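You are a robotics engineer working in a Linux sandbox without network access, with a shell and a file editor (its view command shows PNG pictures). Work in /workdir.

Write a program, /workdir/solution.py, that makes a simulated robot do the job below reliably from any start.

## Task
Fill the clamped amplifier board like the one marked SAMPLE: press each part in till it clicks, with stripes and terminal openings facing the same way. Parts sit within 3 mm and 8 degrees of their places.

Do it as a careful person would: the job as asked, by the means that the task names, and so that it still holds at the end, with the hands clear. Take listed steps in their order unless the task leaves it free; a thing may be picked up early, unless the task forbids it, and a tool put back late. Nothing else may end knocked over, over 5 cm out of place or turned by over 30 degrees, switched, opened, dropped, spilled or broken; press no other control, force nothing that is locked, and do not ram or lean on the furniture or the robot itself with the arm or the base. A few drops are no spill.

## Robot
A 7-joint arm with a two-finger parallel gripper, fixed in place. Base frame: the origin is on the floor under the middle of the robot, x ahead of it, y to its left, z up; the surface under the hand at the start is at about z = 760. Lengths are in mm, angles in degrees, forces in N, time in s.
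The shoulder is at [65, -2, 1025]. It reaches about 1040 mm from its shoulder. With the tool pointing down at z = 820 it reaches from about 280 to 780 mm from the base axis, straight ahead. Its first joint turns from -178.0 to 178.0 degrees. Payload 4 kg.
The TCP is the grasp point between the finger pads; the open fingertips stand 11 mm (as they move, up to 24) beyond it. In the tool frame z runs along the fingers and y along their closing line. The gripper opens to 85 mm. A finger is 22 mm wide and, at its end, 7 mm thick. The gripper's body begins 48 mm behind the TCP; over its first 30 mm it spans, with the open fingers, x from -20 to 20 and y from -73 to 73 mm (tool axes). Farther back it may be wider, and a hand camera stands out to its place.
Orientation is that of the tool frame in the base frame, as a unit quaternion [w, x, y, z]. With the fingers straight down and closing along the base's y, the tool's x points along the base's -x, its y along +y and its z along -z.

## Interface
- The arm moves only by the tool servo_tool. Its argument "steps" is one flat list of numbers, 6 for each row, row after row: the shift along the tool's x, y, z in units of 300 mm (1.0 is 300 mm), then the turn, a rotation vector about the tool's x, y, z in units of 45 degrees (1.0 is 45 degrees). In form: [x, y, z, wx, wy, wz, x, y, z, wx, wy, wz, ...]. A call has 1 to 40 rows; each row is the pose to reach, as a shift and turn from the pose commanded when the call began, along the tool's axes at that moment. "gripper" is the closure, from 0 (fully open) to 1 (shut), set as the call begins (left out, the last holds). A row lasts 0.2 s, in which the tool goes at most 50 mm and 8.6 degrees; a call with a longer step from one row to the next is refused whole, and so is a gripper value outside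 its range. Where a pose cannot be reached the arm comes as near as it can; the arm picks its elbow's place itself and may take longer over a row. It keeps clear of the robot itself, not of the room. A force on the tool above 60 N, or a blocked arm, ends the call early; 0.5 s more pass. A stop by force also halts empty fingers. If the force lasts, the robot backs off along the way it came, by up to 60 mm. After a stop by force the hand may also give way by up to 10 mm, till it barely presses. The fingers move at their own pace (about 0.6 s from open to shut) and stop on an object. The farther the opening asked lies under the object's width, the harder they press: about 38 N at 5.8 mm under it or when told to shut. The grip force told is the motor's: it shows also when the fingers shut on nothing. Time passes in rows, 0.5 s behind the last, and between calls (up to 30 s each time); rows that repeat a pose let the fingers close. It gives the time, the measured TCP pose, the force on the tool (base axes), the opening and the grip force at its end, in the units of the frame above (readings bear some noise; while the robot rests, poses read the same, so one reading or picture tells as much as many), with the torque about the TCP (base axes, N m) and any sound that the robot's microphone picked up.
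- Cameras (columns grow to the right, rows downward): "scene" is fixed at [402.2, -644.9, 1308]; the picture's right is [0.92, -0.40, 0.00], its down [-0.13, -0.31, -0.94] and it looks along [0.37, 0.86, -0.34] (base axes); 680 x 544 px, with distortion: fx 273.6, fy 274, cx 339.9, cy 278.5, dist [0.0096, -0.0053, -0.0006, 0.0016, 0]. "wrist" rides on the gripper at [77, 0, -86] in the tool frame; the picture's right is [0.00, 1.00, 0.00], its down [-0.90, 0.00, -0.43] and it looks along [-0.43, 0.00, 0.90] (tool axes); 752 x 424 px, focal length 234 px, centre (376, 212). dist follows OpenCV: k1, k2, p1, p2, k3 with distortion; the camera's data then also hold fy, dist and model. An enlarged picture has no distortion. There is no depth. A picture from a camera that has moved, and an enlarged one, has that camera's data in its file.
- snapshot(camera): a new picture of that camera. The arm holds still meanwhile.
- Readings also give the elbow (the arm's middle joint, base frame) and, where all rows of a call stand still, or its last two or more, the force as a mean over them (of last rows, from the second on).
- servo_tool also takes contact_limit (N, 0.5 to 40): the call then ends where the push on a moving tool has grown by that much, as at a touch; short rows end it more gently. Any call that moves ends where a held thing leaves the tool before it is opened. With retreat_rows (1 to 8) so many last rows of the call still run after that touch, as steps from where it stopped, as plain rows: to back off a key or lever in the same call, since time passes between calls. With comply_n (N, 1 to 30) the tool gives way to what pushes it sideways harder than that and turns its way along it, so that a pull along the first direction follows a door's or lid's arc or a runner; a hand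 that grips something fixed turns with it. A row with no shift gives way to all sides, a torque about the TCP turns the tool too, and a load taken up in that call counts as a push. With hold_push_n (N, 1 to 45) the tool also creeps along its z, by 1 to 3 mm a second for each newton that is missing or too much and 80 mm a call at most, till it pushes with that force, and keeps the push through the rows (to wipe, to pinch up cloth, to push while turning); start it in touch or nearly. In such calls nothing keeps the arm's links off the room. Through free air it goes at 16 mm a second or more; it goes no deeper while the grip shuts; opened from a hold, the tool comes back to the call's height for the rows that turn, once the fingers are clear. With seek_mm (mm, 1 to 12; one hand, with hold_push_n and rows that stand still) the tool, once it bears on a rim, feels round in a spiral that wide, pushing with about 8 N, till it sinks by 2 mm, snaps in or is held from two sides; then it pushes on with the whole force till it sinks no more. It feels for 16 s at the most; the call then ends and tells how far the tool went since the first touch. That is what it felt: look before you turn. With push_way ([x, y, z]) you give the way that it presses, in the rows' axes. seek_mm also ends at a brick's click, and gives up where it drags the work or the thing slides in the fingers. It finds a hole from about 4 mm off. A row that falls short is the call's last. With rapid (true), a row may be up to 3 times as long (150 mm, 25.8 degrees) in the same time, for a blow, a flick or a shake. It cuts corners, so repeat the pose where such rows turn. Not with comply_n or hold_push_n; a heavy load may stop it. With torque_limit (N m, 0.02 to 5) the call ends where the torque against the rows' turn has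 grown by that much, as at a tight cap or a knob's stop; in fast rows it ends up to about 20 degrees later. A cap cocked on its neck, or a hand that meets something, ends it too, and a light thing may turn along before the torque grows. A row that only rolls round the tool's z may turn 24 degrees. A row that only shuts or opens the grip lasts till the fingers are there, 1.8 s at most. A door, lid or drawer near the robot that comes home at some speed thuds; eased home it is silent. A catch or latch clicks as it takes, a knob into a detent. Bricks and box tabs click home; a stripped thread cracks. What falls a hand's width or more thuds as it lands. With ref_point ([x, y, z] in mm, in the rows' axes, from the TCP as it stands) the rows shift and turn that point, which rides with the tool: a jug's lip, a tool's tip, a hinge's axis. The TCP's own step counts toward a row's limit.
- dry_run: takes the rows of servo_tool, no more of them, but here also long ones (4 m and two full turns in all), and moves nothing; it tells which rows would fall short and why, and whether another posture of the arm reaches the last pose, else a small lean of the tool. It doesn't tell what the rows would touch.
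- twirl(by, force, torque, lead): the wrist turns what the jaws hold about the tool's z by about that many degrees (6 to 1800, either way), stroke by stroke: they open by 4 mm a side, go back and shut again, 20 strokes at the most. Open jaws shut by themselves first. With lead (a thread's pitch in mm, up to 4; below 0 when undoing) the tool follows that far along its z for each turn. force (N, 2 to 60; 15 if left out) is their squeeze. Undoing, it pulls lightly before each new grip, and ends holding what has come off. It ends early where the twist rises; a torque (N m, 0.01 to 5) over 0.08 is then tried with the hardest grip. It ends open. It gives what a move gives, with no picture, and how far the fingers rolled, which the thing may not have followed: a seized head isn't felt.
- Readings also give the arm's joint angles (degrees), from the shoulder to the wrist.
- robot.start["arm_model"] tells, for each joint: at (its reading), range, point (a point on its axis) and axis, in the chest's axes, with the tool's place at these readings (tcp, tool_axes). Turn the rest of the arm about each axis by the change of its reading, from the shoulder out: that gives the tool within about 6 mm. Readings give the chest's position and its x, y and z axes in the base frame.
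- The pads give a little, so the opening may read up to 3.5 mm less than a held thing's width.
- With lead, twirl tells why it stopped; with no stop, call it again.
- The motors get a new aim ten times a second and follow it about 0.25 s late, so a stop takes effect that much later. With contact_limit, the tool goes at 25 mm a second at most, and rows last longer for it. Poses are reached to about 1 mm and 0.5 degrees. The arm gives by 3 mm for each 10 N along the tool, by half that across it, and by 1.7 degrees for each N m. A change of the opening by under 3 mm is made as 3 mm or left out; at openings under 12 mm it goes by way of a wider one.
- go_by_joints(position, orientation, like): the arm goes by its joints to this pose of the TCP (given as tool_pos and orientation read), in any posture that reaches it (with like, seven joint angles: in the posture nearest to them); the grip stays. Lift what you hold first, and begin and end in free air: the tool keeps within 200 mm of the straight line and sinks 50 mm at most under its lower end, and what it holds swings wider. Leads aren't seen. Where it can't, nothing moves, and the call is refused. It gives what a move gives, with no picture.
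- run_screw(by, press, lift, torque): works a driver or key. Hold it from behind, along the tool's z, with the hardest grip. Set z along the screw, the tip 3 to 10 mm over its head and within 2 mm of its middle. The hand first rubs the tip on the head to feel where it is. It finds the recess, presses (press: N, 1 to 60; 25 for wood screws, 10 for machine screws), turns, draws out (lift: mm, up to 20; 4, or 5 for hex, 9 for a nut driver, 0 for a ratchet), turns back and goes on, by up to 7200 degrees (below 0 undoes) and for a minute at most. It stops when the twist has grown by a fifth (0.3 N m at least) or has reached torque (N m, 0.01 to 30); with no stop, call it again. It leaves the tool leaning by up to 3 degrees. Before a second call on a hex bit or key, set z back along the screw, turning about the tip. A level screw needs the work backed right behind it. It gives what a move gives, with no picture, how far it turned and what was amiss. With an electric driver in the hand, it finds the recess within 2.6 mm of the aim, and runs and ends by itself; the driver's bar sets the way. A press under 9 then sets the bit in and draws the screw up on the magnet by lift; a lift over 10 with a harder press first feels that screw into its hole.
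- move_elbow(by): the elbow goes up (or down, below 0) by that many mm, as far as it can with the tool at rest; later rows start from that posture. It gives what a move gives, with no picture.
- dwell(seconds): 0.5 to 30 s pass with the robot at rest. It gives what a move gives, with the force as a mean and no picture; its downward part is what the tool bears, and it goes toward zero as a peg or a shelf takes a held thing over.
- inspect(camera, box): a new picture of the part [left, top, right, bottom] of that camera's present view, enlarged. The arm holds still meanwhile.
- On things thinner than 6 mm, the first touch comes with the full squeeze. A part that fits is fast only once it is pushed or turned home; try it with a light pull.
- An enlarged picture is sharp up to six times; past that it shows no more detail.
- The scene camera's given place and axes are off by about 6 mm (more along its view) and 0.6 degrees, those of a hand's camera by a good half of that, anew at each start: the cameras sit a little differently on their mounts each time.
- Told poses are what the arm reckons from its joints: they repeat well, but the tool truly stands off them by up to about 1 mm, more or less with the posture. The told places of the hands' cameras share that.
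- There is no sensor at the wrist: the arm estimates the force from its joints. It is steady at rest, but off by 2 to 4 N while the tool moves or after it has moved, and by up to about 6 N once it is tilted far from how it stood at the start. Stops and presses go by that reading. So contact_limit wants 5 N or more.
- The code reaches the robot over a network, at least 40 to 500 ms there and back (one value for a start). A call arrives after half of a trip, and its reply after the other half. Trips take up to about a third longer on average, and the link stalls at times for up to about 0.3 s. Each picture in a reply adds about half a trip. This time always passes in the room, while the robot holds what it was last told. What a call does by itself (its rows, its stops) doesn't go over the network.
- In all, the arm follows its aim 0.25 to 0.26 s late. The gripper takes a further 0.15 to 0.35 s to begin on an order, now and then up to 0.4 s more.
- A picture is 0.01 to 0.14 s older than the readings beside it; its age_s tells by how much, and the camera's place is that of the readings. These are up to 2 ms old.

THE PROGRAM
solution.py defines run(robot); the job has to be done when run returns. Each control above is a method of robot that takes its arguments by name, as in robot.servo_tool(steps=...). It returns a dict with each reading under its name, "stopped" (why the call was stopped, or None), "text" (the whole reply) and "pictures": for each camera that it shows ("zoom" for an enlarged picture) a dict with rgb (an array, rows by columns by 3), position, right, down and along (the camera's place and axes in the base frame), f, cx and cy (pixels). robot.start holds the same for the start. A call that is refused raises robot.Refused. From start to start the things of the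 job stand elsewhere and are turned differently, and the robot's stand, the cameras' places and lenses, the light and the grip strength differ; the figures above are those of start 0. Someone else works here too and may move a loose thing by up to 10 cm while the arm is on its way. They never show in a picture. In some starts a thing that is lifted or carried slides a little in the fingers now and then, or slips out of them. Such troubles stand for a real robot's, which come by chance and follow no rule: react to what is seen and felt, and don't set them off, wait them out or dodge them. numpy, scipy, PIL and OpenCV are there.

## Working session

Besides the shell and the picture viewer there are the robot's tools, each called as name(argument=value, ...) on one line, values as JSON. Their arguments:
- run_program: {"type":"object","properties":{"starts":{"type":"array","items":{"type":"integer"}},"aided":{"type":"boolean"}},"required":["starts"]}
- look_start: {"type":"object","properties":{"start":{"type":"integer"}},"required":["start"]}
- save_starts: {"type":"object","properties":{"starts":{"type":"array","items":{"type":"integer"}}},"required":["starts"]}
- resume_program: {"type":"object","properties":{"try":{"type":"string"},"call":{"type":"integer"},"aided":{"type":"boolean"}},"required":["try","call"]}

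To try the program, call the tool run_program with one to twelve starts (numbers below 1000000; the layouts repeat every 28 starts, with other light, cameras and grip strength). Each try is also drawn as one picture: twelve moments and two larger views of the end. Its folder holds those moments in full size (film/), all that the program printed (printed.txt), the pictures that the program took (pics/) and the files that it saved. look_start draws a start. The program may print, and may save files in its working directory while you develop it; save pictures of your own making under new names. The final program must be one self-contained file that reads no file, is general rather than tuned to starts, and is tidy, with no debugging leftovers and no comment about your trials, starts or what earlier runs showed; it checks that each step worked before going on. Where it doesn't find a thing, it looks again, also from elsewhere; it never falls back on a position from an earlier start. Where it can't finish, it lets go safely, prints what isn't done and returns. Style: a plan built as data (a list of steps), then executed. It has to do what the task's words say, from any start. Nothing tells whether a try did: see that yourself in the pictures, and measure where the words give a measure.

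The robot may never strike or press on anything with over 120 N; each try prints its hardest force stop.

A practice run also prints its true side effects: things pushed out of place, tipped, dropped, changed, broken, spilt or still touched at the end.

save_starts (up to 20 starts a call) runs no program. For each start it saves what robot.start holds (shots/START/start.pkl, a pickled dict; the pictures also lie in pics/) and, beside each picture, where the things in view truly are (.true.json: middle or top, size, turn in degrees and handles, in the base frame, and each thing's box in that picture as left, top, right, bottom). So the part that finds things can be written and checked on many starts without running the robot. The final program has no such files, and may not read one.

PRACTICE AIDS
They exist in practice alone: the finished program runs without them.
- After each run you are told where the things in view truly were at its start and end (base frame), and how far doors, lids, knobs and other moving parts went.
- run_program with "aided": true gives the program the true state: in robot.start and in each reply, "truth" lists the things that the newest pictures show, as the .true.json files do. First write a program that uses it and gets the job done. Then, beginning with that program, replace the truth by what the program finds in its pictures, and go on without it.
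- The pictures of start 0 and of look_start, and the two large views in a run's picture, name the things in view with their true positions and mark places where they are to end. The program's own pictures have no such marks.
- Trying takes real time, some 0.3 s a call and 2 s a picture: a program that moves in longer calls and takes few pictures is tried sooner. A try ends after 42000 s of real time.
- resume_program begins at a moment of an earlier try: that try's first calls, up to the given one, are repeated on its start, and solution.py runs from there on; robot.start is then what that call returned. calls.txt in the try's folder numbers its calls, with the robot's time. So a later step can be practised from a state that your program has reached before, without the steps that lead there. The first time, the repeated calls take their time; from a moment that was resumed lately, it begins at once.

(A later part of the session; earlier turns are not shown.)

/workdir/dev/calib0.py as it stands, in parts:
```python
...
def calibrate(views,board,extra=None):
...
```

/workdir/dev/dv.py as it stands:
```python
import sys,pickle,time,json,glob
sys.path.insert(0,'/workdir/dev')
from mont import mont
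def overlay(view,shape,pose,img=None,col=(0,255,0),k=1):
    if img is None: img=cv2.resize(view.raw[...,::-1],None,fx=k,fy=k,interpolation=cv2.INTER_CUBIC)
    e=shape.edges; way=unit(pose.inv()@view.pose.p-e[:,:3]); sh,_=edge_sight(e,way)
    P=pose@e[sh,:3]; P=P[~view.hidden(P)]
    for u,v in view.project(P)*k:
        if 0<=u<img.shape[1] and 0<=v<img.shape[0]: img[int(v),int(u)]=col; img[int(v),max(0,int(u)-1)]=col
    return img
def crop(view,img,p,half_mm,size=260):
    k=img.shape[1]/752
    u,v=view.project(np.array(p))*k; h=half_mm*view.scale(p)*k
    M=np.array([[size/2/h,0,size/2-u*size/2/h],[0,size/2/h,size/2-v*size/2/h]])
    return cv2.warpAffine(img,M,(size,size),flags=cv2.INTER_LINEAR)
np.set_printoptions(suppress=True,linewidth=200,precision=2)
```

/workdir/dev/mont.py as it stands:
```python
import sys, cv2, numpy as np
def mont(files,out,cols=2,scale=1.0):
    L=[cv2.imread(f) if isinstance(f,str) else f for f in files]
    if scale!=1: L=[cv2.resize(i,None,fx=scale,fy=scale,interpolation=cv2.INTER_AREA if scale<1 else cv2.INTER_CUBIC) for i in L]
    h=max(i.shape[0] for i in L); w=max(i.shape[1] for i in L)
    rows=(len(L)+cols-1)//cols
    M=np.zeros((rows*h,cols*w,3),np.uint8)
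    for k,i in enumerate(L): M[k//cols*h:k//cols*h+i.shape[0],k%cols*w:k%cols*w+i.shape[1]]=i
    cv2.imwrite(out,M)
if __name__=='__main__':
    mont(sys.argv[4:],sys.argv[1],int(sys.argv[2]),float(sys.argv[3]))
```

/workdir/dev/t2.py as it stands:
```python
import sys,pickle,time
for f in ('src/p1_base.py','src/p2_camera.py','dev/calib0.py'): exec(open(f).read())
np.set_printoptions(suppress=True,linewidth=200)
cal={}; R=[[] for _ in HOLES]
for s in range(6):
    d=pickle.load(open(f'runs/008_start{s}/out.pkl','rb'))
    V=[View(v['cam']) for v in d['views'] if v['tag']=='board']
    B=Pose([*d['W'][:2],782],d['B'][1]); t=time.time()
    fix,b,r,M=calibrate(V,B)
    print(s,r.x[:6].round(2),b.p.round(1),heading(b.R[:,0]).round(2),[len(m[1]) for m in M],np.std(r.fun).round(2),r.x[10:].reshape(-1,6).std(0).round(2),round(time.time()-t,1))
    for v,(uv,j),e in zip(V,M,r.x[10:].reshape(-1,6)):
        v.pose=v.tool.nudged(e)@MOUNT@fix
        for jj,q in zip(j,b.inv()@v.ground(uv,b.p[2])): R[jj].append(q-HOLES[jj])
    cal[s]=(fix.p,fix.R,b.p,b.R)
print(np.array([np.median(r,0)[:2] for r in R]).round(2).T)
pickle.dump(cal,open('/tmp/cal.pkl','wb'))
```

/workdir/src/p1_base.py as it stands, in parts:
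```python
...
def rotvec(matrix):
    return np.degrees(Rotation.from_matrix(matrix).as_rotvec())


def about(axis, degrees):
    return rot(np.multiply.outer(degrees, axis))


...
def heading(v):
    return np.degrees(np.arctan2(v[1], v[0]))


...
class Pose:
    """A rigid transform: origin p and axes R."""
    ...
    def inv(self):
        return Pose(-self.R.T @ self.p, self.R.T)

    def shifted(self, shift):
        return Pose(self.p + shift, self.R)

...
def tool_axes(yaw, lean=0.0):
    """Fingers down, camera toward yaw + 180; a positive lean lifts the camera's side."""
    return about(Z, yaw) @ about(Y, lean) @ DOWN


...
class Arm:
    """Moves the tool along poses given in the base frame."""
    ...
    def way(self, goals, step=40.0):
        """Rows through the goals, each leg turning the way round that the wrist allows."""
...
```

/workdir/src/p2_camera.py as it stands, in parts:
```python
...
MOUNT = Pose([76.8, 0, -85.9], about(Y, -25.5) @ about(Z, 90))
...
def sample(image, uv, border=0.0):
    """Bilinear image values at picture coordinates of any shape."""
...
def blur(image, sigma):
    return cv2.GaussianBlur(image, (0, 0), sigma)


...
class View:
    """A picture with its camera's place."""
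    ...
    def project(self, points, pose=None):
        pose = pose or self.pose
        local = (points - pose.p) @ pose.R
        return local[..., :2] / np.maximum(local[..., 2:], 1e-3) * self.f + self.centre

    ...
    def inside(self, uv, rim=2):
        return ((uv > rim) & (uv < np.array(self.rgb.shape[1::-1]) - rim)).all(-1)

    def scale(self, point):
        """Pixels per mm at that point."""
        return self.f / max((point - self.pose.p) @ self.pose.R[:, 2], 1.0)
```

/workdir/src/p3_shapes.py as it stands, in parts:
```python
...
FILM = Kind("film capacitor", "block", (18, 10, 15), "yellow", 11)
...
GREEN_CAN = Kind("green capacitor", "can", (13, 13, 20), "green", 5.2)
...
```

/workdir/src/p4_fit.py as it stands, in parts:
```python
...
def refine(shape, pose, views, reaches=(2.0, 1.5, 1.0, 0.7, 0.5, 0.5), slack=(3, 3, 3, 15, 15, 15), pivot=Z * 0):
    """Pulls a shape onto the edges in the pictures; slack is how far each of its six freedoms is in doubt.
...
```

View /workdir/start0/pics/000_scene.png

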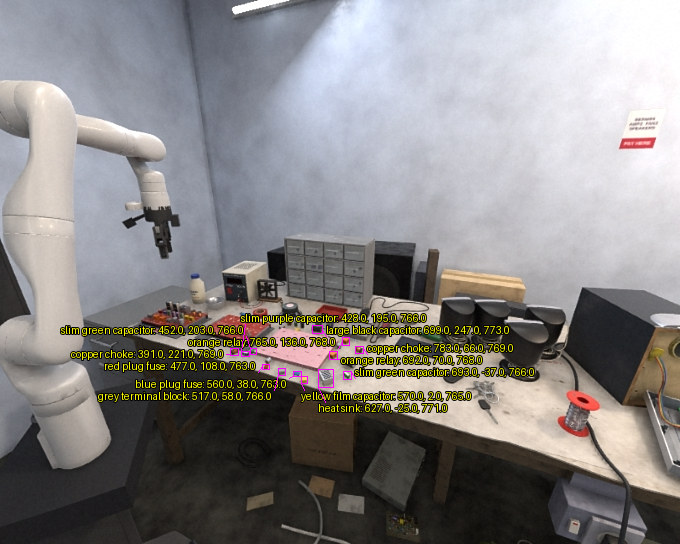

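View /workdir/start0/pics/000_wrist.png

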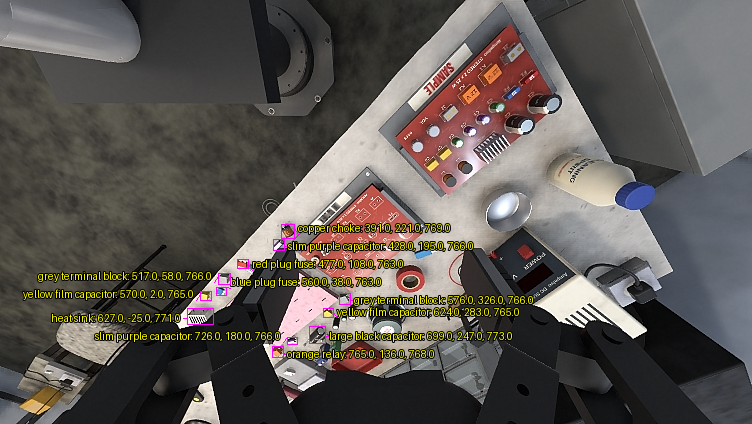

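```bash
cd /workdir; cat dev/t4.py dev/t5.py; ls runs runs/008_start0 runs/008_start0/pics | head -80; ls shots/0 shots/0/pics; cat shots/0/pics/*wrist.true.json | head -c 3000
```

```text
for f in ('src/p1_base.py','src/p2_camera.py','src/p3_shapes.py','src/p4_fit.py','dev/dv.py'): exec(open(f).read())
d=pickle.load(open(f'runs/009_start0/out.pkl','rb')); fix=Pose(*d['fix']); b=Pose(*d['board']); S=Pose(*pickle.load(open('/tmp/S.pkl','rb')))
View.hidden=lambda s,p: np.zeros(len(p),bool)
def mk(v,fix=fix):
    w=View(v['cam'],fix); w.tone=blur(np.log(w.rgb+12),0.7); return w
A=[mk(v) for v in d['views']]; V=A[7:15]
def score(shape,pose,views,free=True):
    f=t=0
    for v in views:
        p=refine(shape,pose,[v],reaches=(1,.6,.4),slack=(1,1,.01,.01,.01,.01))[0] if free else pose
        _,_,o,w,s=edge_offsets(v,shape.edges,p,.6); f+=(w*s*np.exp(-(o/.2)**2)).sum(); t+=w.sum()
    return f/t
def fit(name,build,x,steps,free=True):
    x=np.array(x,float); steps=np.array(steps,float); ev=lambda x: np.mean([score(s,p,v,free) for s,p,v in build(x)])
    best=ev(x)
    for sc in (1,1,.5,.5,.25):
        for i in range(len(x)):
            for sg in (1,-1):
                while True:
                    y=x.copy(); y[i]+=sg*sc*steps[i]; e=ev(y)
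                    if e<=best: break
                    x,best=y,e
    print(name,x,round(best,2),flush=True); return x
class K(Kind):
    def build(s,p): return Kind.build(s,1.0) if p==1 else Shape(1).finish()
def can(x,pl):
    D.update(stripe=x[2],lid=x[3],chamfer=x[4]); k=K('','can',(x[0],x[0],x[1]),'dark'); return [(k.fine,S@Pose([a,c,0]),v) for a,c,v in pl]
fit('slim',lambda x:can(x,[(-33,3,[V[4]]),(-9,3,[V[4]])]),[13,20,28,.7,.8],[.2,.3,2,.02,.2])
fit('big',lambda x:can(x,[(-42,45,[V[0]])]),[25,35,28,.7,1.2],[.2,.3,2,.02,.2])
def ch(x):
    D.update(flange=x[2]); k=K('','choke',(x[0],x[0],x[1]),'dark'); return [(k.fine,S@Pose([54,45,0]),[V[1]]),(k.fine,S@Pose([86,45,0]),[V[2]])]
fit('choke',ch,[18,18,3],[.2,.3,.2])
def kn(x):
    D.update(kc=x[2]); k=K('','knob',(x[0],x[0],x[1]),'dark'); return [(k.fine,S@Pose([a,-40,x[3]-x[1]]),V[6:8]) for a in x[4:6]]
x=fit('knob',kn,[16,14,1,26,56,88],[.2,.5,.2,.5,.3,.3],False)
ims=[]
im=V[7].raw[...,::-1].copy(); im=cv2.resize(im,None,fx=2,fy=2)
for s,p,_ in kn(x): overlay(V[7],s,p,im,k=2)
ims.append(im[100:600,100:850])
def pot(x):
    s=Shape(1); s.ring(x[0],x[1],(0,1),(1,0)); s.ring(x[2],x[3],(0,1),(1,0)); s.finish()
    return [(s,b@Pose([a,-40,0]),A[1:7]+A[15:17]) for a in x[4:6]]
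best=max([[8,h,2.5,t,56,88] for h in np.arange(5,11,.5) for t in np.arange(18,28,1)],key=lambda x:sum(score(*q,False) for q in pot(x)))
x=fit('pot',pot,best,[.2,.3,.2,.3,.3,.3],False)
im=cv2.resize(A[15].raw[...,::-1],None,fx=2,fy=2)
for s,p,_ in pot(x): overlay(A[15],s,p,im,k=2)
ims.append(im[150:650,400:1150])
mont(ims,'/tmp/m.png',2,1)
for f in ('src/p1_base.py','src/p2_camera.py','src/p3_shapes.py','src/p4_fit.py','dev/dv.py'): exec(open(f).read())
d=pickle.load(open(f'runs/009_start0/out.pkl','rb')); fix=Pose(*d['fix']); b=Pose(*d['board']); S=Pose(*pickle.load(open('/tmp/S.pkl','rb')))
View.hidden=lambda s,p: np.zeros(len(p),bool)
def mk(v,fix=fix):
    w=View(v['cam'],fix); w.tone=blur(np.log(w.rgb+12),0.7); return w
A=[mk(v) for v in d['views']]; V=A[7:15]
def score(shape,pose,views,free=True):
    f=t=0
    for v in views:
        p=refine(shape,pose,[v],reaches=(1,.6,.4),slack=(1,1,.01,.01,.01,.01))[0] if free else pose
        _,_,o,w,s=edge_offsets(v,shape.edges,p,.6); f+=(w*s*np.exp(-(o/.2)**2)).sum(); t+=w.sum()
    return f/t
def fit(name,build,x,steps,free=True):
    x=np.array(x,float); steps=np.array(steps,float); ev=lambda x: np.mean([score(s,p,v,free) for s,p,v in build(x)])
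    best=ev(x)
    for sc in (1,1,.5,.5,.25):
        for i in range(len(x)):
            for sg in (1,-1):
                while True:
                    y=x.copy(); y[i]+=sg*sc*steps[i]; e=ev(y)
                    if e<=best: break
                    x,best=y,e
    print(name,x,round(best,2),flush=True); return x

cal=pickle.load(open('/tmp/cal.pkl','rb'))
DS={}
for s in range(6):
    dd=pickle.load(open(f'runs/008_start{s}/out.pkl','rb')); fx=Pose(*cal[s][:2])
    DS[s]=([mk(v,fx) for v in dd['views']],Pose(*cal[s][2:]),Pose(*dd['B']),[v['opening'] for v in dd['views']])
def top(lo,hi):
    s=Shape(4); s.mark(rectangle(hi[0]-lo[0],hi[1]-lo[1],hi[2])+[(hi[0]+lo[0])/2,(hi[1]+lo[1])/2,0],Z); return s.finish()
for s in range(6):
    W,bb,F,_=DS[s]
    F=Pose([*F.p[:2],775],bb.R); best=None
    for w,h in product(range(220,250,5),range(165,190,5)):
        p,sh=refine(top((-w/2,-h/2,0),(w/2,h/2,0)),F,W[9:18],reaches=(10,6,3,1.5),slack=(20,20,10,.01,.01,.01))
        if best is None or sh>best[0]: best=(sh,w,h,p)
    _,w,h,p=best
    x=fit(f'foam{s} {(bb.inv()@p.p).round(1)}',lambda x:[(top((-x[0]/2,-x[1]/2,0),(x[0]/2,x[1]/2,0)),p.shifted(bb.R@x[2:]),W[9:18])],[w,h,0,0,0],[1,1,.5,.5,.5],False)
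W,bb,_,_=DS[2]
def bx(lo,hi):
    s=Shape(2); s.block_edges(lo,hi); return s.finish()
ims=[]
for v in (W[1],W[4],W[5],A[16]):
    B_=bb if v is not A[16] else b
    im=v.raw[...,::-1].copy()
    overlay(v,bx((-118,-95,-22),(118,73,-16)),B_,im); overlay(v,bx((105,-50,-16),(113,50,0)),B_,im,(255,255,0));overlay(v,bx((-113,-50,-16),(-105,50,0)),B_,im,(255,255,0))
    ims.append(im)
def fingers(w,x):
    s=Shape(1); tip=np.sqrt(57.15**2-(w/2-6)**2)-33+x[0]
    for sd in (-1,1):
        a,c=sd*(w/2+x[1]),sd*(w/2+x[2])
        s.line([x[3],a,tip-2],[x[3],a,tip-30],X,X); s.line([x[3],c,tip-2],[x[3],c,tip-30],X,X)
        s.line([x[3]-x[4],a+sd*.5,tip],[x[3]-x[4],c-sd*.5,tip],X,X,weight=2)
        s.line([-x[3],a,tip-3],[-x[3],a,tip-22],X,X)
    return s.finish()
def fb(x):
    return [(fingers(DS[s][3][i],x),DS[s][0][i].tool,[DS[s][0][i]]) for s in range(6) for i in (-1,-2)]
x=fit('finger',fb,[0,0,6.35,11,0.5],[.3,.2,.2,.2,0],True)
for s in range(6):
    for i in (-1,-2):
        v=DS[s][0][i]; p,sh=refine(fingers(DS[s][3][i],x),v.tool,[v],slack=(3,3,3,.01,.01,.01)); print(s,DS[s][3][i],(v.tool.inv()@p).p,round(sh,2))
for i in (-1,-2): ims.append(overlay(W[i],fingers(DS[2][3][i],x),W[i].tool))
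mont(ims,'/tmp/m.png',2,1)
runs:
003_start4
004_start0
005_start0
006_start2
007_start0
007_start5
008_start0
008_start1
008_start2
008_start3
008_start4
008_start5
009_start0

runs/008_start0:
calls.txt
film
film.png
out.pkl
pics
printed.txt
solution.py

runs/008_start0/pics:
000_scene.json
000_scene.png
000_wrist.json
000_wrist.png
004_wrist.json
004_wrist.png
006_zoom.json
006_zoom.png
009_zoom.json
009_zoom.png
013_zoom.json
013_zoom.png
016_zoom.json
016_zoom.png
018_zoom.json
018_zoom.png
022_zoom.json
022_zoom.png
024_zoom.json
024_zoom.png
028_zoom.json
028_zoom.png
030_zoom.json
030_zoom.png
033_zoom.json
033_zoom.png
035_zoom.json
035_zoom.png
037_zoom.json
037_zoom.png
040_zoom.json
040_zoom.png
042_zoom.json
042_zoom.png
044_zoom.json
044_zoom.png
047_zoom.json
047_zoom.png
049_zoom.json
049_zoom.png
054_zoom.json
054_zoom.png
057_zoom.json
057_zoom.png
shots/0:
pics
start.pkl

shots/0/pics:
000_scene.json
000_scene.png
000_scene.true.json
000_wrist.json
000_wrist.png
000_wrist.true.json
{"time_s": 0.0, "things": [{"name": "red plug fuse", "centre": [477.0, 108.0, 763.0], "size": [19.0, 5.0, 18.0], "yaw": 71.0, "tilt": 90, "foot_top_z": [760.0, 765.0], "box": [237, 259, 248, 268]}, {"name": "blue plug fuse", "centre": [560.0, 38.0, 763.0], "size": [19.0, 5.0, 18.0], "yaw": -37.0, "tilt": 90, "foot_top_z": [760.0, 765.0], "box": [216, 287, 226, 295]}, {"name": "yellow film capacitor", "centre": [570.0, 2.0, 765.0], "size": [18.0, 10.0, 21.0], "yaw": -20.0, "tilt": 90, "foot_top_z": [760.0, 770.0], "box": [200, 291, 211, 300]}, {"name": "yellow film capacitor", "centre": [624.0, 283.0, 765.0], "size": [18.0, 10.0, 21.0], "yaw": 42.0, "tilt": 90, "foot_top_z": [760.0, 770.0], "box": [323, 308, 333, 317]}, {"name": "grey terminal block", "centre": [576.0, 326.0,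 766.0], "size": [20.0, 12.0, 21.0], "yaw": 21.0, "tilt": 90, "foot_top_z": [760.0, 772.0], "box": [339, 293, 350, 304]}, {"name": "grey terminal block", "centre": [517.0, 58.0, 766.0], "size": [20.0, 12.0, 21.0], "yaw": 167.0, "tilt": 90, "foot_top_z": [760.0, 772.0], "box": [218, 273, 230, 284]}, {"name": "orange relay", "centre": [692.0, 70.0, 768.0], "size": [20.0, 16.0, 22.0], "yaw": -157.0, "tilt": 90, "foot_top_z": [760.0, 776.0]}, {"name": "orange relay", "centre": [765.0, 136.0, 768.0], "size": [20.0, 16.0, 22.0], "yaw": 28.0, "tilt": 90, "foot_top_z": [760.0, 776.0], "box": [272, 346, 283, 357]}, {"name": "copper choke", "centre": [783.0, 66.0, 769.0], "size": [18.0, 18.0, 24.0], "yaw": 125.0, "tilt": 90, "foot_top_z": [760.0, 778.0]}, {"name": "copper choke", "centre": [391.0, 221.0, 769.0], "size": [18.0, 18.0, 24.0], "yaw": -158.0, "tilt": 90, "foot_top_z": [760.0, 778.0], "box": [281, 224, 294, 238]}, {"name": "slim green capacitor", "centre": [452.0, 203.0, 766.0], "size": [13.0, 13.0, 26.0], "yaw": 113.0, "tilt": 90, "foot_top_z": [759.0, 774.0]}, {"name": "slim green capacitor", "centre": [693.0, -37.0, 766.0], "size": [13.0, 13.0, 26.0], "yaw": -77.0, "tilt": 90, "foot_top_z": [760.0, 773.0]}, {"name": "slim purple capacitor", "centre": [726.0, 180.0, 766.0], "size": [13.0, 13.0, 26.0], "yaw": 111.0, "tilt": 90, "foot_top_z": [760.0, 773.0], "box": [287, 337, 297, 344]}, {"name": "slim purple capacitor", "centre": [428.0, 195.0, 766.0], "size": [13.0, 13.0, 26.0], "yaw": -45.0, "tilt": 90, "foot_top_z": [760.0, 773.0], "box": [273, 239, 284, 250]}, {"name": "heat sink", "centre": [627.0, -25.0, 771.0], "size": [40.0, 22.0, 35.0], "yaw": 90.0, "tilt": 90, "foot_top_z": [760.0, 782.0], "box": [187, 308, 213, 324]}, {"name": "large black capacitor", "centre":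 [699.0, 247.0, 773.0], "size": [25.0, 25.0, 41.0], "yaw": 52.0, "tilt": 90, "foot_top_z": [755.0, 790.0], "box": [309, 326, 325, 343]}]}
```

```bash
cd /workdir; cat > /tmp/a.py <<'E'
import pickle,sys
sys.path.insert(0,'dev')
from mont import mont
d=pickle.load(open('runs/008_start1/out.pkl','rb'))
V=d['views']
print([v['tag'] for v in V])
mont([V[i]['cam']['rgb'][...,::-1] for i in (0,9,10,11,12,13,14,15,16,17)],'/tmp/m.png',2,1)
E
python /tmp/a.py
```

```text
['over', 'board', 'board', 'board', 'board', 'board', 'board', 'sample', 'sample', 'survey', 'survey', 'survey', 'survey', 'survey', 'survey', 'survey', 'survey', 'survey', 'finger', 'finger']
```

View /tmp/m.png

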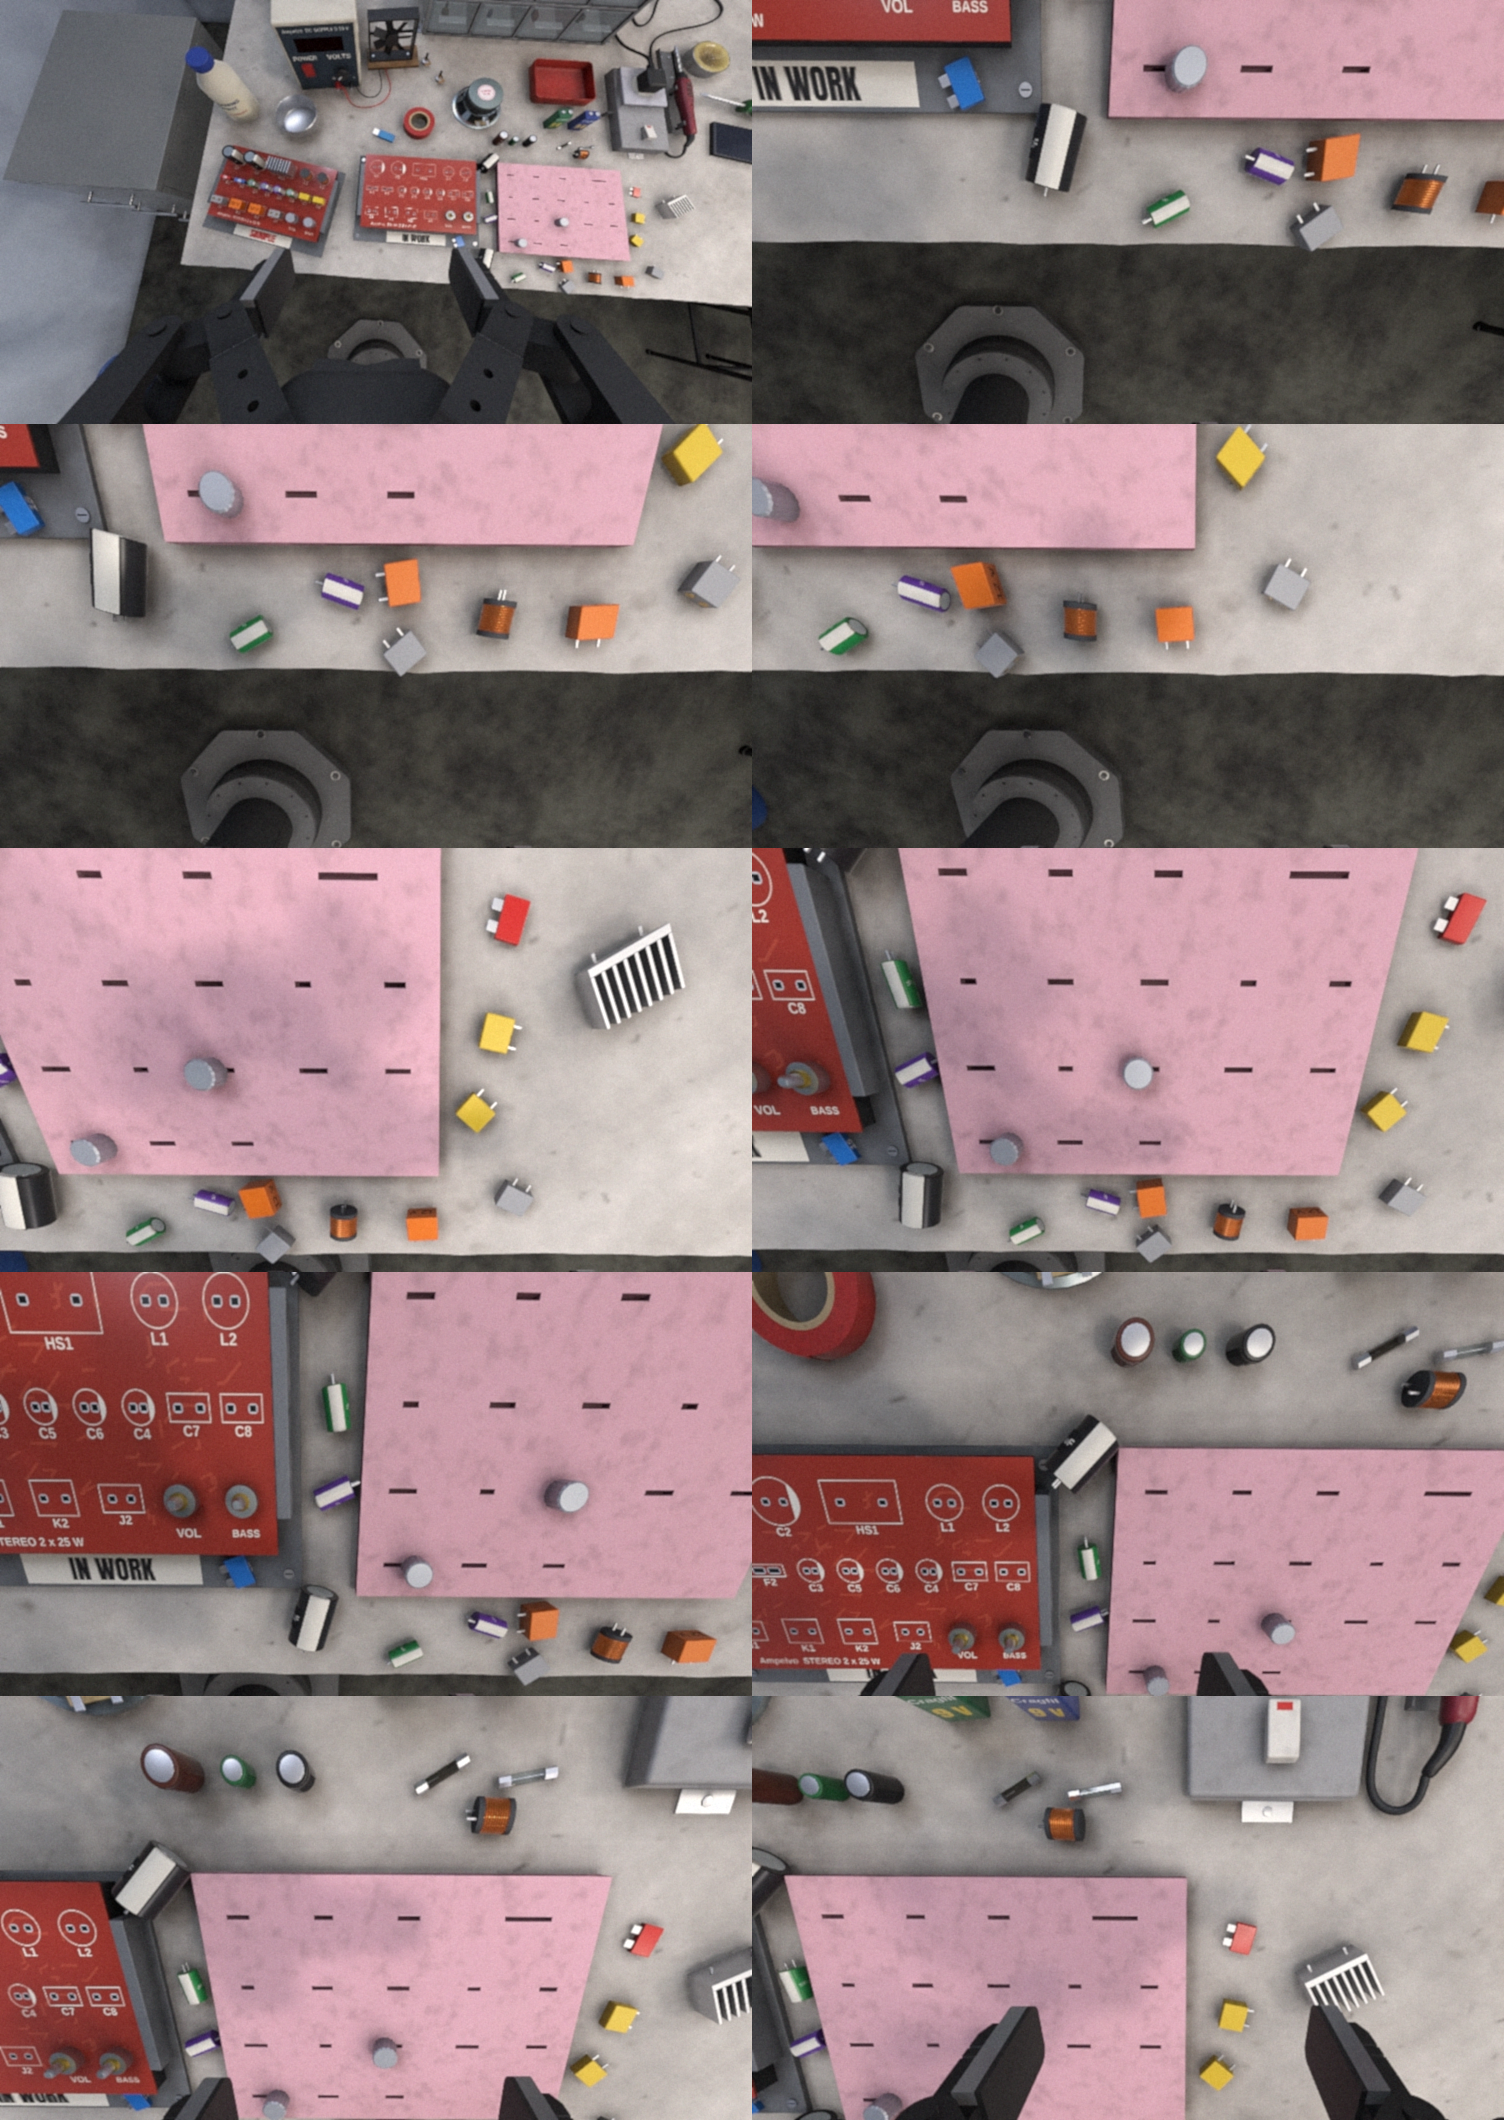

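```bash
cd /workdir; [ -f /tmp/cal.pkl ] || python dev/t2.py; cat > dev/t6.py <<'E'
for f in ('src/p1_base.py','src/p2_camera.py','src/p3_shapes.py','src/p4_fit.py','dev/dv.py'): exec(open(f).read())
cal=pickle.load(open('/tmp/cal.pkl','rb'))
ims=[]
for s in range(6):
    dd=pickle.load(open(f'runs/008_start{s}/out.pkl','rb')); fx=Pose(*cal[s][:2]); b=Pose(*cal[s][2:])
    V=[View(v['cam'],fx) for v in dd['views'][9:18]]
    xs,ys=np.arange(100,420,.5),np.arange(-130,130,.5)
    def ortho(v,z,img):
        P=b@np.stack(np.broadcast_arrays(xs[None],ys[:,None],z),-1); uv=v.project(P); return sample(img,uv),v.inside(uv)
    G=[]
    for v in V:
        t=blur(v.rgb,.8)+1; r,g,bb=t[...,0],t[...,1],t[...,2]
        G.append(((r>1.13*g)&(bb>1.02*g)&(g>0.5*r)&(r>70)).astype('f'))
    best=[]
    for z in np.arange(-12,-3,.5):
        O=[ortho(v,z,g) for v,g in zip(V,G)]
        n=sum(m*1 for _,m in O); mean=sum(o*m for o,m in O)/np.maximum(n,1)
        core=(np.abs(xs[None]-262)<105)&(np.abs(ys[:,None]+10)<78)
        best.append(((mean*(1-mean))[core].sum(),z))
    z=min(best)[1]
    O=[ortho(v,z,g) for v,g in zip(V,G)]
    n=sum(m*1 for _,m in O); mean=sum(o*m for o,m in O)/np.maximum(n,1)
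    m=(mean>.6).astype('u1'); c=max(cv2.findContours(cv2.morphologyEx(m,cv2.MORPH_OPEN,np.ones((9,9))),cv2.RETR_EXTERNAL,cv2.CHAIN_APPROX_NONE)[0],key=cv2.contourArea)
    (x,y),(w,h),a=cv2.minAreaRect(c)
    print(s,'z',z,b.p[2].round(1),'centre',round(x/2+100,1),round(y/2-130,1),round(w/2,1),round(h/2,1),round(a,2))
    n_,lab,st,ce=cv2.connectedComponentsWithStats(1-m)
    k=(st[:,4]>30)&(st[:,4]<600)
    print(np.c_[(ce[k]-[x,y])/2,st[k,2:4]/2].round(1).tolist())
    ims.append((mean[::-1]*255).astype('u1')[...,None].repeat(3,2))
mont(ims,'/tmp/m.png',3,.7)
E
python dev/t6.py
```

```text
0 z -9.5 781.7 centre 270.0 -11.5 173.0 236.0 90.0
[[0.5, -66.9, 12.5, 2.5], [-94.2, -66.8, 13.5, 1.5], [-47.3, -67.0, 13.5, 1.5], [-94.6, -25.0, 14.0, 1.5], [-47.7, -25.0, 7.0, 1.5], [49.0, -25.1, 13.0, 1.5], [98.0, -25.1, 9.0, 1.5], [0.5, 17.0, 13.0, 2.0], [48.9, 16.9, 6.5, 2.0], [95.6, 16.6, 10.0, 2.0], [-94.5, 17.2, 7.0, 2.0], [-47.3, 17.0, 11.5, 2.0], [7.1, 60.9, 10.5, 2.0], [83.5, 60.7, 12.5, 2.0], [-94.2, 61.3, 12.0, 2.0], [-43.6, 61.1, 9.0, 2.0]]
1 z -12.0 782.3 centre 269.8 -12.2 173.5 238.5 90.0
[[-93.3, -71.6, 14.5, 16.0], [-84.2, -76.7, 5.5, 6.5], [-84.6, -68.3, 7.0, 7.5]]
2 z -9.0 781.7 centre 270.2 -12.0 236.5 174.0 0.0
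[[3.0, -66.1, 7.0, 1.5], [48.5, 17.5, 5.5, 2.0], [97.3, 17.7, 7.5, 2.0], [-92.6, 61.8, 9.5, 2.0], [5.9, 61.7, 10.5, 1.5], [79.8, 61.7, 21.5, 2.0]]
3 z -8.0 781.6 centre 269.8 -11.8 173.5 235.5 90.0
[[0.6, -66.1, 11.0, 1.5], [-93.6, -66.0, 9.5, 1.0], [-91.1, 19.7, 19.5, 9.0], [1.2, 17.9, 11.0, 1.5], [48.1, 17.8, 6.0, 1.5], [95.4, 17.9, 9.0, 1.5], [-94.1, 61.9, 11.0, 2.0], [-44.1, 61.7, 8.5, 1.5], [6.0, 61.6, 11.5, 2.0]]
4 z -4.5 782.0 centre 270.9 -10.7 173.3 232.6 89.78
[]
5 z -8.5 782.8 centre 270.2 -11.5 173.0 235.5 90.0
[[-94.4, -66.3, 14.5, 2.0], [-47.5, -66.4, 13.5, 1.5], [0.5, -66.4, 12.5, 2.0], [44.2, -24.5, 8.5, 3.0], [-94.4, -24.2, 14.5, 2.0], [-47.7, -24.3, 7.5, 2.0], [0.2, -24.5, 7.0, 2.5], [54.2, -23.5, 4.0, 3.5], [95.1, -24.5, 13.0, 2.0], [-94.5, 17.2, 7.0, 2.0], [-47.4, 17.3, 12.0, 2.0], [47.9, 17.3, 7.5, 2.0], [94.9, 17.4, 10.5, 2.0], [-94.1, 61.2, 12.0, 2.0], [-44.5, 61.3, 10.5, 2.0], [5.1, 61.2, 13.0, 2.0], [75.1, 61.2, 26.0, 2.0]]
```

View /tmp/m.png

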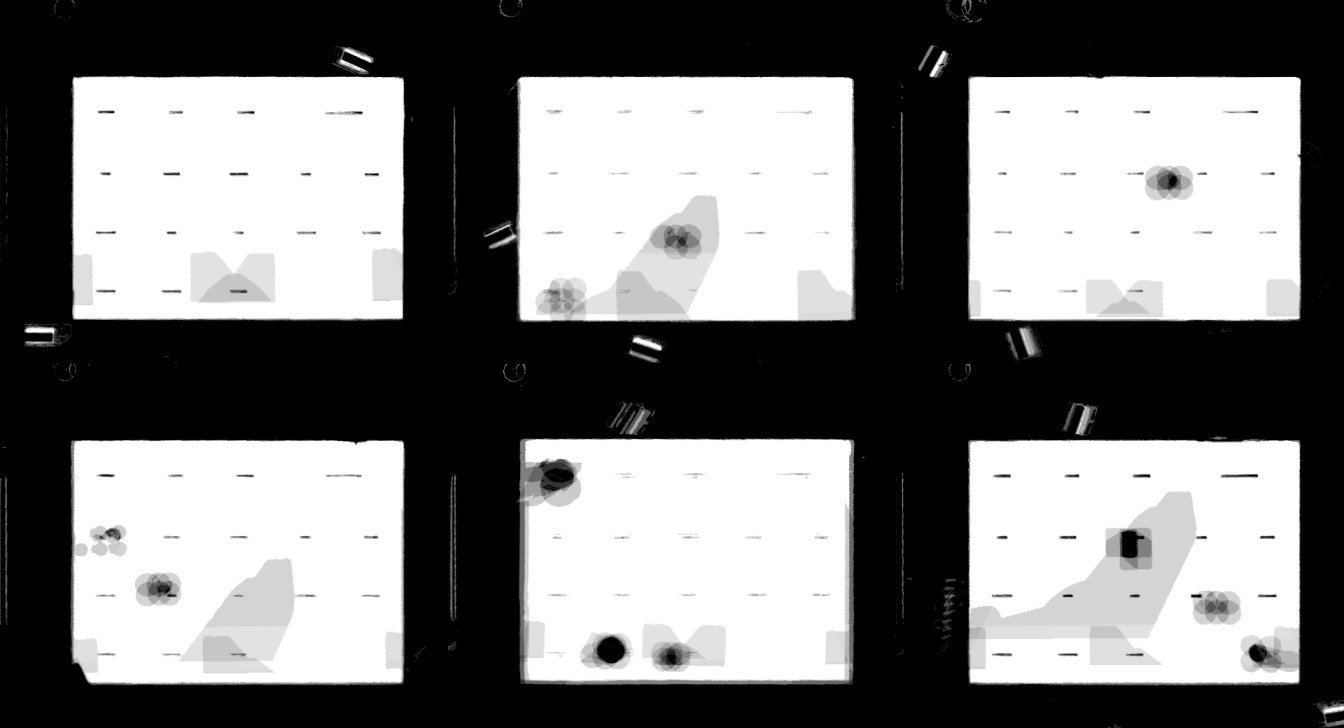

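```bash
cd /workdir; cat > /tmp/a.py <<'E'
import json,glob,pickle,collections
seen={}
for s in range(28):
    for f in glob.glob(f'shots/{s}/pics/*.true.json'):
        for t in json.load(open(f))['things']:
            seen[(s,t['name'],tuple(t['centre']))]=t
for s in range(6):
    for v in pickle.load(open(f'runs/008_start{s}/out.pkl','rb'))['views']:
        for t in v['truth'] or []:
            if 'centre' in t: seen[(s,t['name'],tuple(t['centre']))]=t
print(collections.Counter(k[1] for k in seen))
for k,t in sorted(seen.items()):
    if 'knob' in k[1] or abs(t.get('tilt',0)-90)>6 or t['foot_top_z'][0]>763: print(k[0],k[1],t['centre'],t.get('tilt'),t['foot_top_z'],end=' | ')
E
python /tmp/a.py
```

```text
Counter({'yellow film capacitor': 56, 'grey terminal block': 56, 'orange relay': 56, 'copper choke': 56, 'slim green capacitor': 56, 'slim purple capacitor': 56, 'large black capacitor': 29, 'blue plug fuse': 28, 'heat sink': 28, 'red plug fuse': 27})
1 blue plug fuse [481.0, 322.0, 768.0] 90 [765.0, 770.0] | 1 large black capacitor [625.0, 393.0, 775.0] 98 [759.0, 791.0] | 2 copper choke [639.0, 239.0, 773.0] 116 [760.0, 787.0] | 2 grey terminal block [349.0, 370.0, 771.0] 90 [765.0, 777.0] | 3 orange relay [490.0, 225.0, 779.0] 9 [766.0, 792.0] | 3 slim green capacitor [761.0, 209.0, 771.0] 118 [759.0, 784.0] | 3 slim purple capacitor [583.0, 278.0, 782.0] 0 [769.0, 795.0] | 4 copper choke [479.0, 266.0, 781.0] 0 [768.0, 793.0] | 4 large black capacitor [539.0, 383.0, 789.0] 0 [768.0, 809.0] | 5 heat sink [548.0, 314.0, 776.0] 25 [755.0, 796.0] | 5 slim green capacitor [685.0, 130.0, 782.0] 0 [769.0, 795.0] | 5 yellow film capacitor [675.0, 249.0, 779.0] 0 [769.0, 790.0] | 6 copper choke [508.0, 278.0, 780.0] 1 [768.0, 792.0] | 6 orange relay [526.0, 246.0, 780.0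] 0 [769.0, 791.0] | 8 orange relay [585.0, 367.0, 780.0] 0 [769.0, 791.0] | 9 slim purple capacitor [506.0, 231.0, 782.0] 0 [769.0, 795.0] | 10 grey terminal block [541.0, 319.0, 778.0] 0 [768.0, 789.0] | 10 slim green capacitor [367.0, 375.0, 771.0] 90 [765.0, 778.0] | 10 slim green capacitor [640.0, 224.0, 781.0] 0 [768.0, 794.0] | 11 heat sink [659.0, 263.0, 785.0] 0 [768.0, 803.0] | 12 heat sink [694.0, 299.0, 785.0] 0 [768.0, 803.0] | 13 heat sink [591.0, 241.0, 786.0] 0 [769.0, 804.0] | 13 large black capacitor [604.0, 380.0, 776.0] 99 [760.0, 791.0] | 13 orange relay [433.0, 291.0, 773.0] 90 [765.0, 781.0] | 14 blue plug fuse [346.0, 426.0, 769.0] 180 [760.0, 778.0] | 14 slim purple capacitor [492.0, 332.0, 782.0] 0 [769.0, 795.0] | 15 red plug fuse [383.0, 420.0, 768.0] 90 [765.0, 770.0] | 15 yellow film capacitor [617.0, 382.0, 780.0] 0 [769.0, 790.0] | 16 heat sink [624.0, 298.0, 785.0] 0 [768.0, 803.0] | 16 orange relay [347.0, 377.0, 773.0] 90 [765.0, 781.0] | 17 blue plug fuse [513.0, 217.0, 777.0] 0 [768.0, 786.0] | 17 copper choke [620.0, 115.0, 781.0] 0 [769.0, 793.0] | 17 grey terminal block [655.0, 145.0, 779.0] 0 [769.0, 790.0] | 17 slim green capacitor [642.0, 86.0, 781.0] 1 [768.0, 794.0] | 17 yellow film capacitor [476.0, 168.0, 779.0] 0 [769.0, 790.0] | 18 copper choke [611.0, 290.0, 773.0] 114 [757.0, 789.0] | 18 slim green capacitor [472.0, 317.0, 781.0] 0 [768.0, 794.0] | 19 copper choke [502.0, 420.0, 780.0] 0 [768.0, 792.0] | 19 large black capacitor [581.0, 340.0, 788.0] 0 [768.0, 809.0] | 19 slim purple capacitor [407.0, 393.0, 781.0] 0 [768.0, 794.0] | 20 orange relay [615.0, -149.0, 779.0] 0 [768.0, 790.0] | 20 yellow film capacitor [661.0, -211.0, 779.0] 1 [769.0, 790.0] | 21 large black capacitor [574.0, 348.0, 789.0] 0 [768.0, 809.0] |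 21 orange relay [674.0, 233.0, 780.0] 0 [769.0, 791.0] | 21 yellow film capacitor [648.0, 153.0, 778.0] 0 [768.0, 789.0] | 22 heat sink [667.0, 179.0, 787.0] 0 [769.0, 804.0] | 23 slim green capacitor [651.0, 248.0, 771.0] 117 [759.0, 783.0] | 24 blue plug fuse [516.0, 435.0, 766.0] 113 [760.0, 772.0] | 24 copper choke [401.0, 339.0, 774.0] 90 [765.0, 783.0] | 24 heat sink [461.0, 355.0, 776.0] 25 [755.0, 796.0] | 24 orange relay [535.0, 243.0, 780.0] 0 [769.0, 791.0] | 25 slim green capacitor [537.0, 302.0, 781.0] 0 [768.0, 794.0] | 25 yellow film capacitor [574.0, 210.0, 778.0] 1 [768.0, 789.0] | 26 copper choke [465.0, 306.0, 771.0] 72 [757.0, 784.0] | 26 heat sink [693.0, 271.0, 786.0] 1 [769.0, 804.0] | 27 large black capacitor [584.0, 284.0, 788.0] 0 [768.0, 809.0] | 27 orange relay [470.0, 328.0, 773.0] 90 [765.0, 781.0] | 27 yellow film capacitor [586.0, 186.0, 769.0] 119 [760.0, 779.0] | 27 yellow film capacitor [706.0, 281.0, 779.0] 0 [769.0, 790.0] | 
```

```bash
cd /workdir; cat > /tmp/a.py <<'E'
for f in ('src/p1_base.py','src/p2_camera.py','src/p3_shapes.py','src/p4_fit.py','dev/dv.py'): exec(open(f).read())
cal=pickle.load(open('/tmp/cal.pkl','rb')); ims=[]
for s in (3,4,5):
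    dd=pickle.load(open(f'runs/008_start{s}/out.pkl','rb')); fx=Pose(*cal[s][:2]); b=Pose(*cal[s][2:]); seen={}
    for v in dd['views']:
        for t in v['truth'] or []:
            if 'centre' in t and t['tilt']<3: seen[tuple(t['centre'])]=t
    for c,t in seen.items():
        print(s,t['name'],(b.inv()@np.array(c))-[270,-12,0],t['yaw']-heading(b.R[:,0]))
        V=[View(v['cam'],fx) for v in dd['views'][9:18]]
        V=sorted([v for v in V if v.inside(v.project(np.array(c)),30)],key=lambda v:-v.scale(np.array(c)))[:3]
        for v in V: ims.append(crop(v,v.raw[...,::-1],np.array(c),35,220))
mont(ims,'/tmp/m.png',6,1)
E
python /tmp/a.py
```

```text
3 slim purple capacitor [-89.96  18.59   0.41] 182.07838338859236
4 copper choke [-53.64 -63.63  -0.96] -85.99326183464349
4 large black capacitor [-93.96  61.53   7.04] 0.006738165356509285
5 yellow film capacitor [-4.65 14.07 -3.78] -88.97672033725425
5 slim green capacitor [ 86.59 -62.96  -0.78] 90.02327966274575
```

View /tmp/m.png

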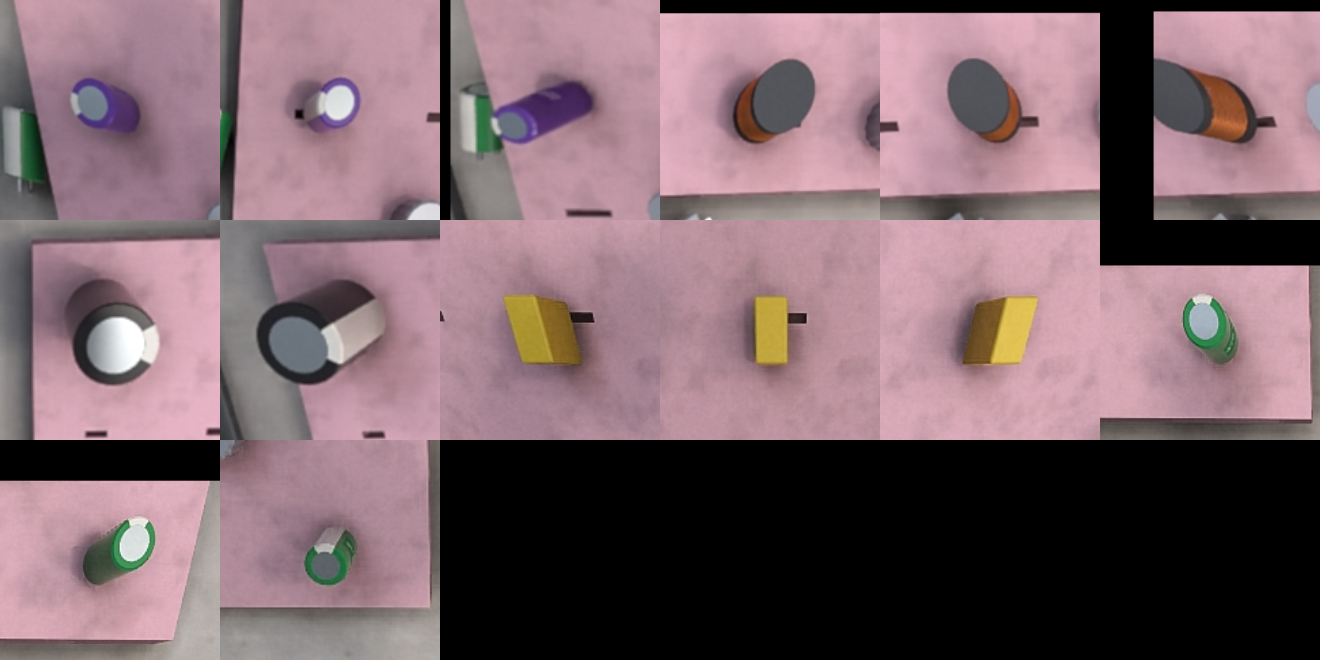

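```bash
cd /workdir
cat > dev/ph_common.py <<'E'
import pickle
np.set_printoptions(suppress=True,linewidth=200,precision=2)
View.hidden=lambda s,p: np.zeros(len(p),bool)
class T:
    def __init__(s,robot):
        s.robot=robot; s.a=Arm(robot); s.fix=Pose()
    def shot(s,target=None,half=None):
        if target is None: c=s.robot.snapshot(camera='wrist')['pictures']['wrist']
        else:
            q=(s.a.pose@MOUNT@s.fix).inv()@target; u,v=q[:2]/q[2]*234+[376,212]
            zoom=np.clip(212/(half*234/q[2]),1,6)
            w,h=376/zoom,212/zoom; u=np.clip(u,w,752-w); v=np.clip(v,h,424-h)
            c=s.robot.inspect(camera='wrist',box=[int(u-w),int(v-h),int(u+w),int(v+h)])['pictures']['zoom']
        w=View(c,s.fix); w.tone=blur(np.log(w.rgb+12),0.7); return w
    def camat(s,c,yaw,lean=0):
        R=tool_axes(yaw,lean); return Pose(np.array(c)-R@MOUNT.p,R)
    def go(s,*poses,**k):
        st=s.a.run(s.a.way(poses),**k); e=s.a.pose.p-poses[-1].p
        if st or np.abs(e).max()>1.5: print('go',poses[-1].p,st,e,s.a.joints)
    def calib(s,W,yb):
        B=about(Z,yb-90); V=[]
        for dyaw,lean,off,h in ((180,0,(0,0),200),(90,0,(0,0),200),(270,0,(0,0),200),(180,30,(0,-40),190),(110,-10,(-40,20),170),(250,25,(0,0),220)):
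            s.go(s.camat(W+B@np.r_[off,h],yb+dyaw,lean)); V.append(s.shot(W,110))
        s.fix,s.board,r,M=calibrate(V,Pose([*W[:2],782],B)); print('calib',r.x[:6],s.board.p,heading(s.board.R[:,0])); s.yb=heading(s.board.R[:,1])
    def say(s,tag):
        r=s.a.reply; print(tag,'pos(b)',s.board.inv()@s.a.pose.p,'aim-pos',s.a.aim.p-s.a.pose.p,'F',s.a.force,'op',s.a.opening,r['grasp_force'],'stop',r['stopped'],{k:v for k,v in r.items() if 'sound' in k or 'heard' in k})
    def measure(s,kind,pose):
        c=pose@kind.middle; V=[]
        for dy in (180,120,240):
            R=tool_axes(s.yb+dy,0); cam=c+Z*130+about(Z,s.yb+dy)@[-60,0,0]
            s.go(s.camat(cam,s.yb+dy,0)); V.append(s.shot(c,28))
        p,sh=refine(kind.fine,pose,V); print('measured',kind.name,s.board.inv()@p.p,rotvec(s.board.R.T@p.R),round(sh,2)); return p
    def grip(s,w): s.a.run([s.a.aim],gripper=float(np.clip(1-(w-.4)/85,0,1)))
def tipz(w): return np.sqrt(57.15**2-(w/2-6)**2)-33
def from_truth(t,kind):
    R=about(Z,t['yaw']); return Pose(np.array(t['centre'])-Z*(kind.height-kind.pin)/2,R)
E
cat > dev/ph1.py <<'E'
def run(robot):
    t=T(robot); a=t.a
    t.calib(np.array(W0),45.0); b=t.board
    R=tool_axes(t.yb+180)
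    # touch tests
    for name,p,w in (('table',b@[420,-60,-21.6],20),('foam',b@[230,-60,-7.6],20),('foam',b@[230,-60,-7.6],60)):
        t.go(Pose(p+Z*80,R)); t.grip(w); t.go(Pose(p+Z*(tipz(w)+4),R)); t.say('above')
        a.run([Pose(p+Z*(tipz(w)+4-k),R) for k in np.arange(1,13,1.)],contact_limit=6); t.say(name+' touch; model tcp z %.1f'%((b.inv()@p)[2]+tipz(w)))
        print(a.reply['text']); t.go(Pose(p+Z*80,R))
    for kind,c,yaw,place,off in ((FILM,[675,249,779],-134,(64,3),0),(GREEN_CAN,[685,130,782],45,(39,3),2.0)):
        p=t.measure(kind,from_truth(dict(centre=c,yaw=yaw),kind))
        yaw=heading(p.R[:,0]); w=kind.depth
        g=Pose(p.p+Z*(4+tipz(w)),tool_axes(yaw))
        t.go(g.shifted(Z*50)); t.grip(w+10); t.go(g,step=15); t.say('at grasp'); t.grip(0); t.say('gripped')
        rel=g.inv()@p
        t.go(g.shifted(Z*50),step=15); t.say('lifted')
        v=t.shot(a.pose@rel@kind.middle,22); q,sh=refine(kind.fine,v.tool@rel,[v],slack=(1,1,1,2,2,2)); print('in hand',(v.tool.inv()@q).p-rel.p,rotvec((v.tool.inv()@q).R@rel.R.T),sh)
        goal=b@Pose([place[0],place[1]+off,0])@rel.inv()
        t.go(goal.shifted(Z*50)); t.go(goal.shifted(Z*9),step=15); t.say('hover'); t.shot(b@[*place,5],25)
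        print('goal',b.inv()@goal.p)
        a.run([goal.shifted(Z*k) for k in np.arange(8,-5,-1.)],contact_limit=8); t.say('touch'); t.shot(b@[*place,5],25)
        for n in (10,20,30,42):
            a.run([a.aim]*8,hold_push_n=n); t.say(f'push {n}'); print(a.reply['text']); a.aim=a.pose
            if 'click' in a.reply['text']: break
        t.grip(w+10); t.say('open'); t.go(a.pose.shifted(Z*60),step=15)
        t.measure(kind,b@Pose([*place,0]))
E
python - <<'E'
import pickle
d=pickle.load(open('/workdir/runs/008_start5/out.pkl','rb')); print(d['W'])
open('/workdir/solution.py','w').write(''.join(open('/workdir/'+f).read() for f in ('src/p1_base.py','src/p2_camera.py','src/p3_shapes.py','src/p4_fit.py','dev/calib0.py','dev/ph_common.py','dev/ph1.py'))+f"W0={d['W'].tolist()}\n")
E
```

```text
[486. 437. 775.]
```

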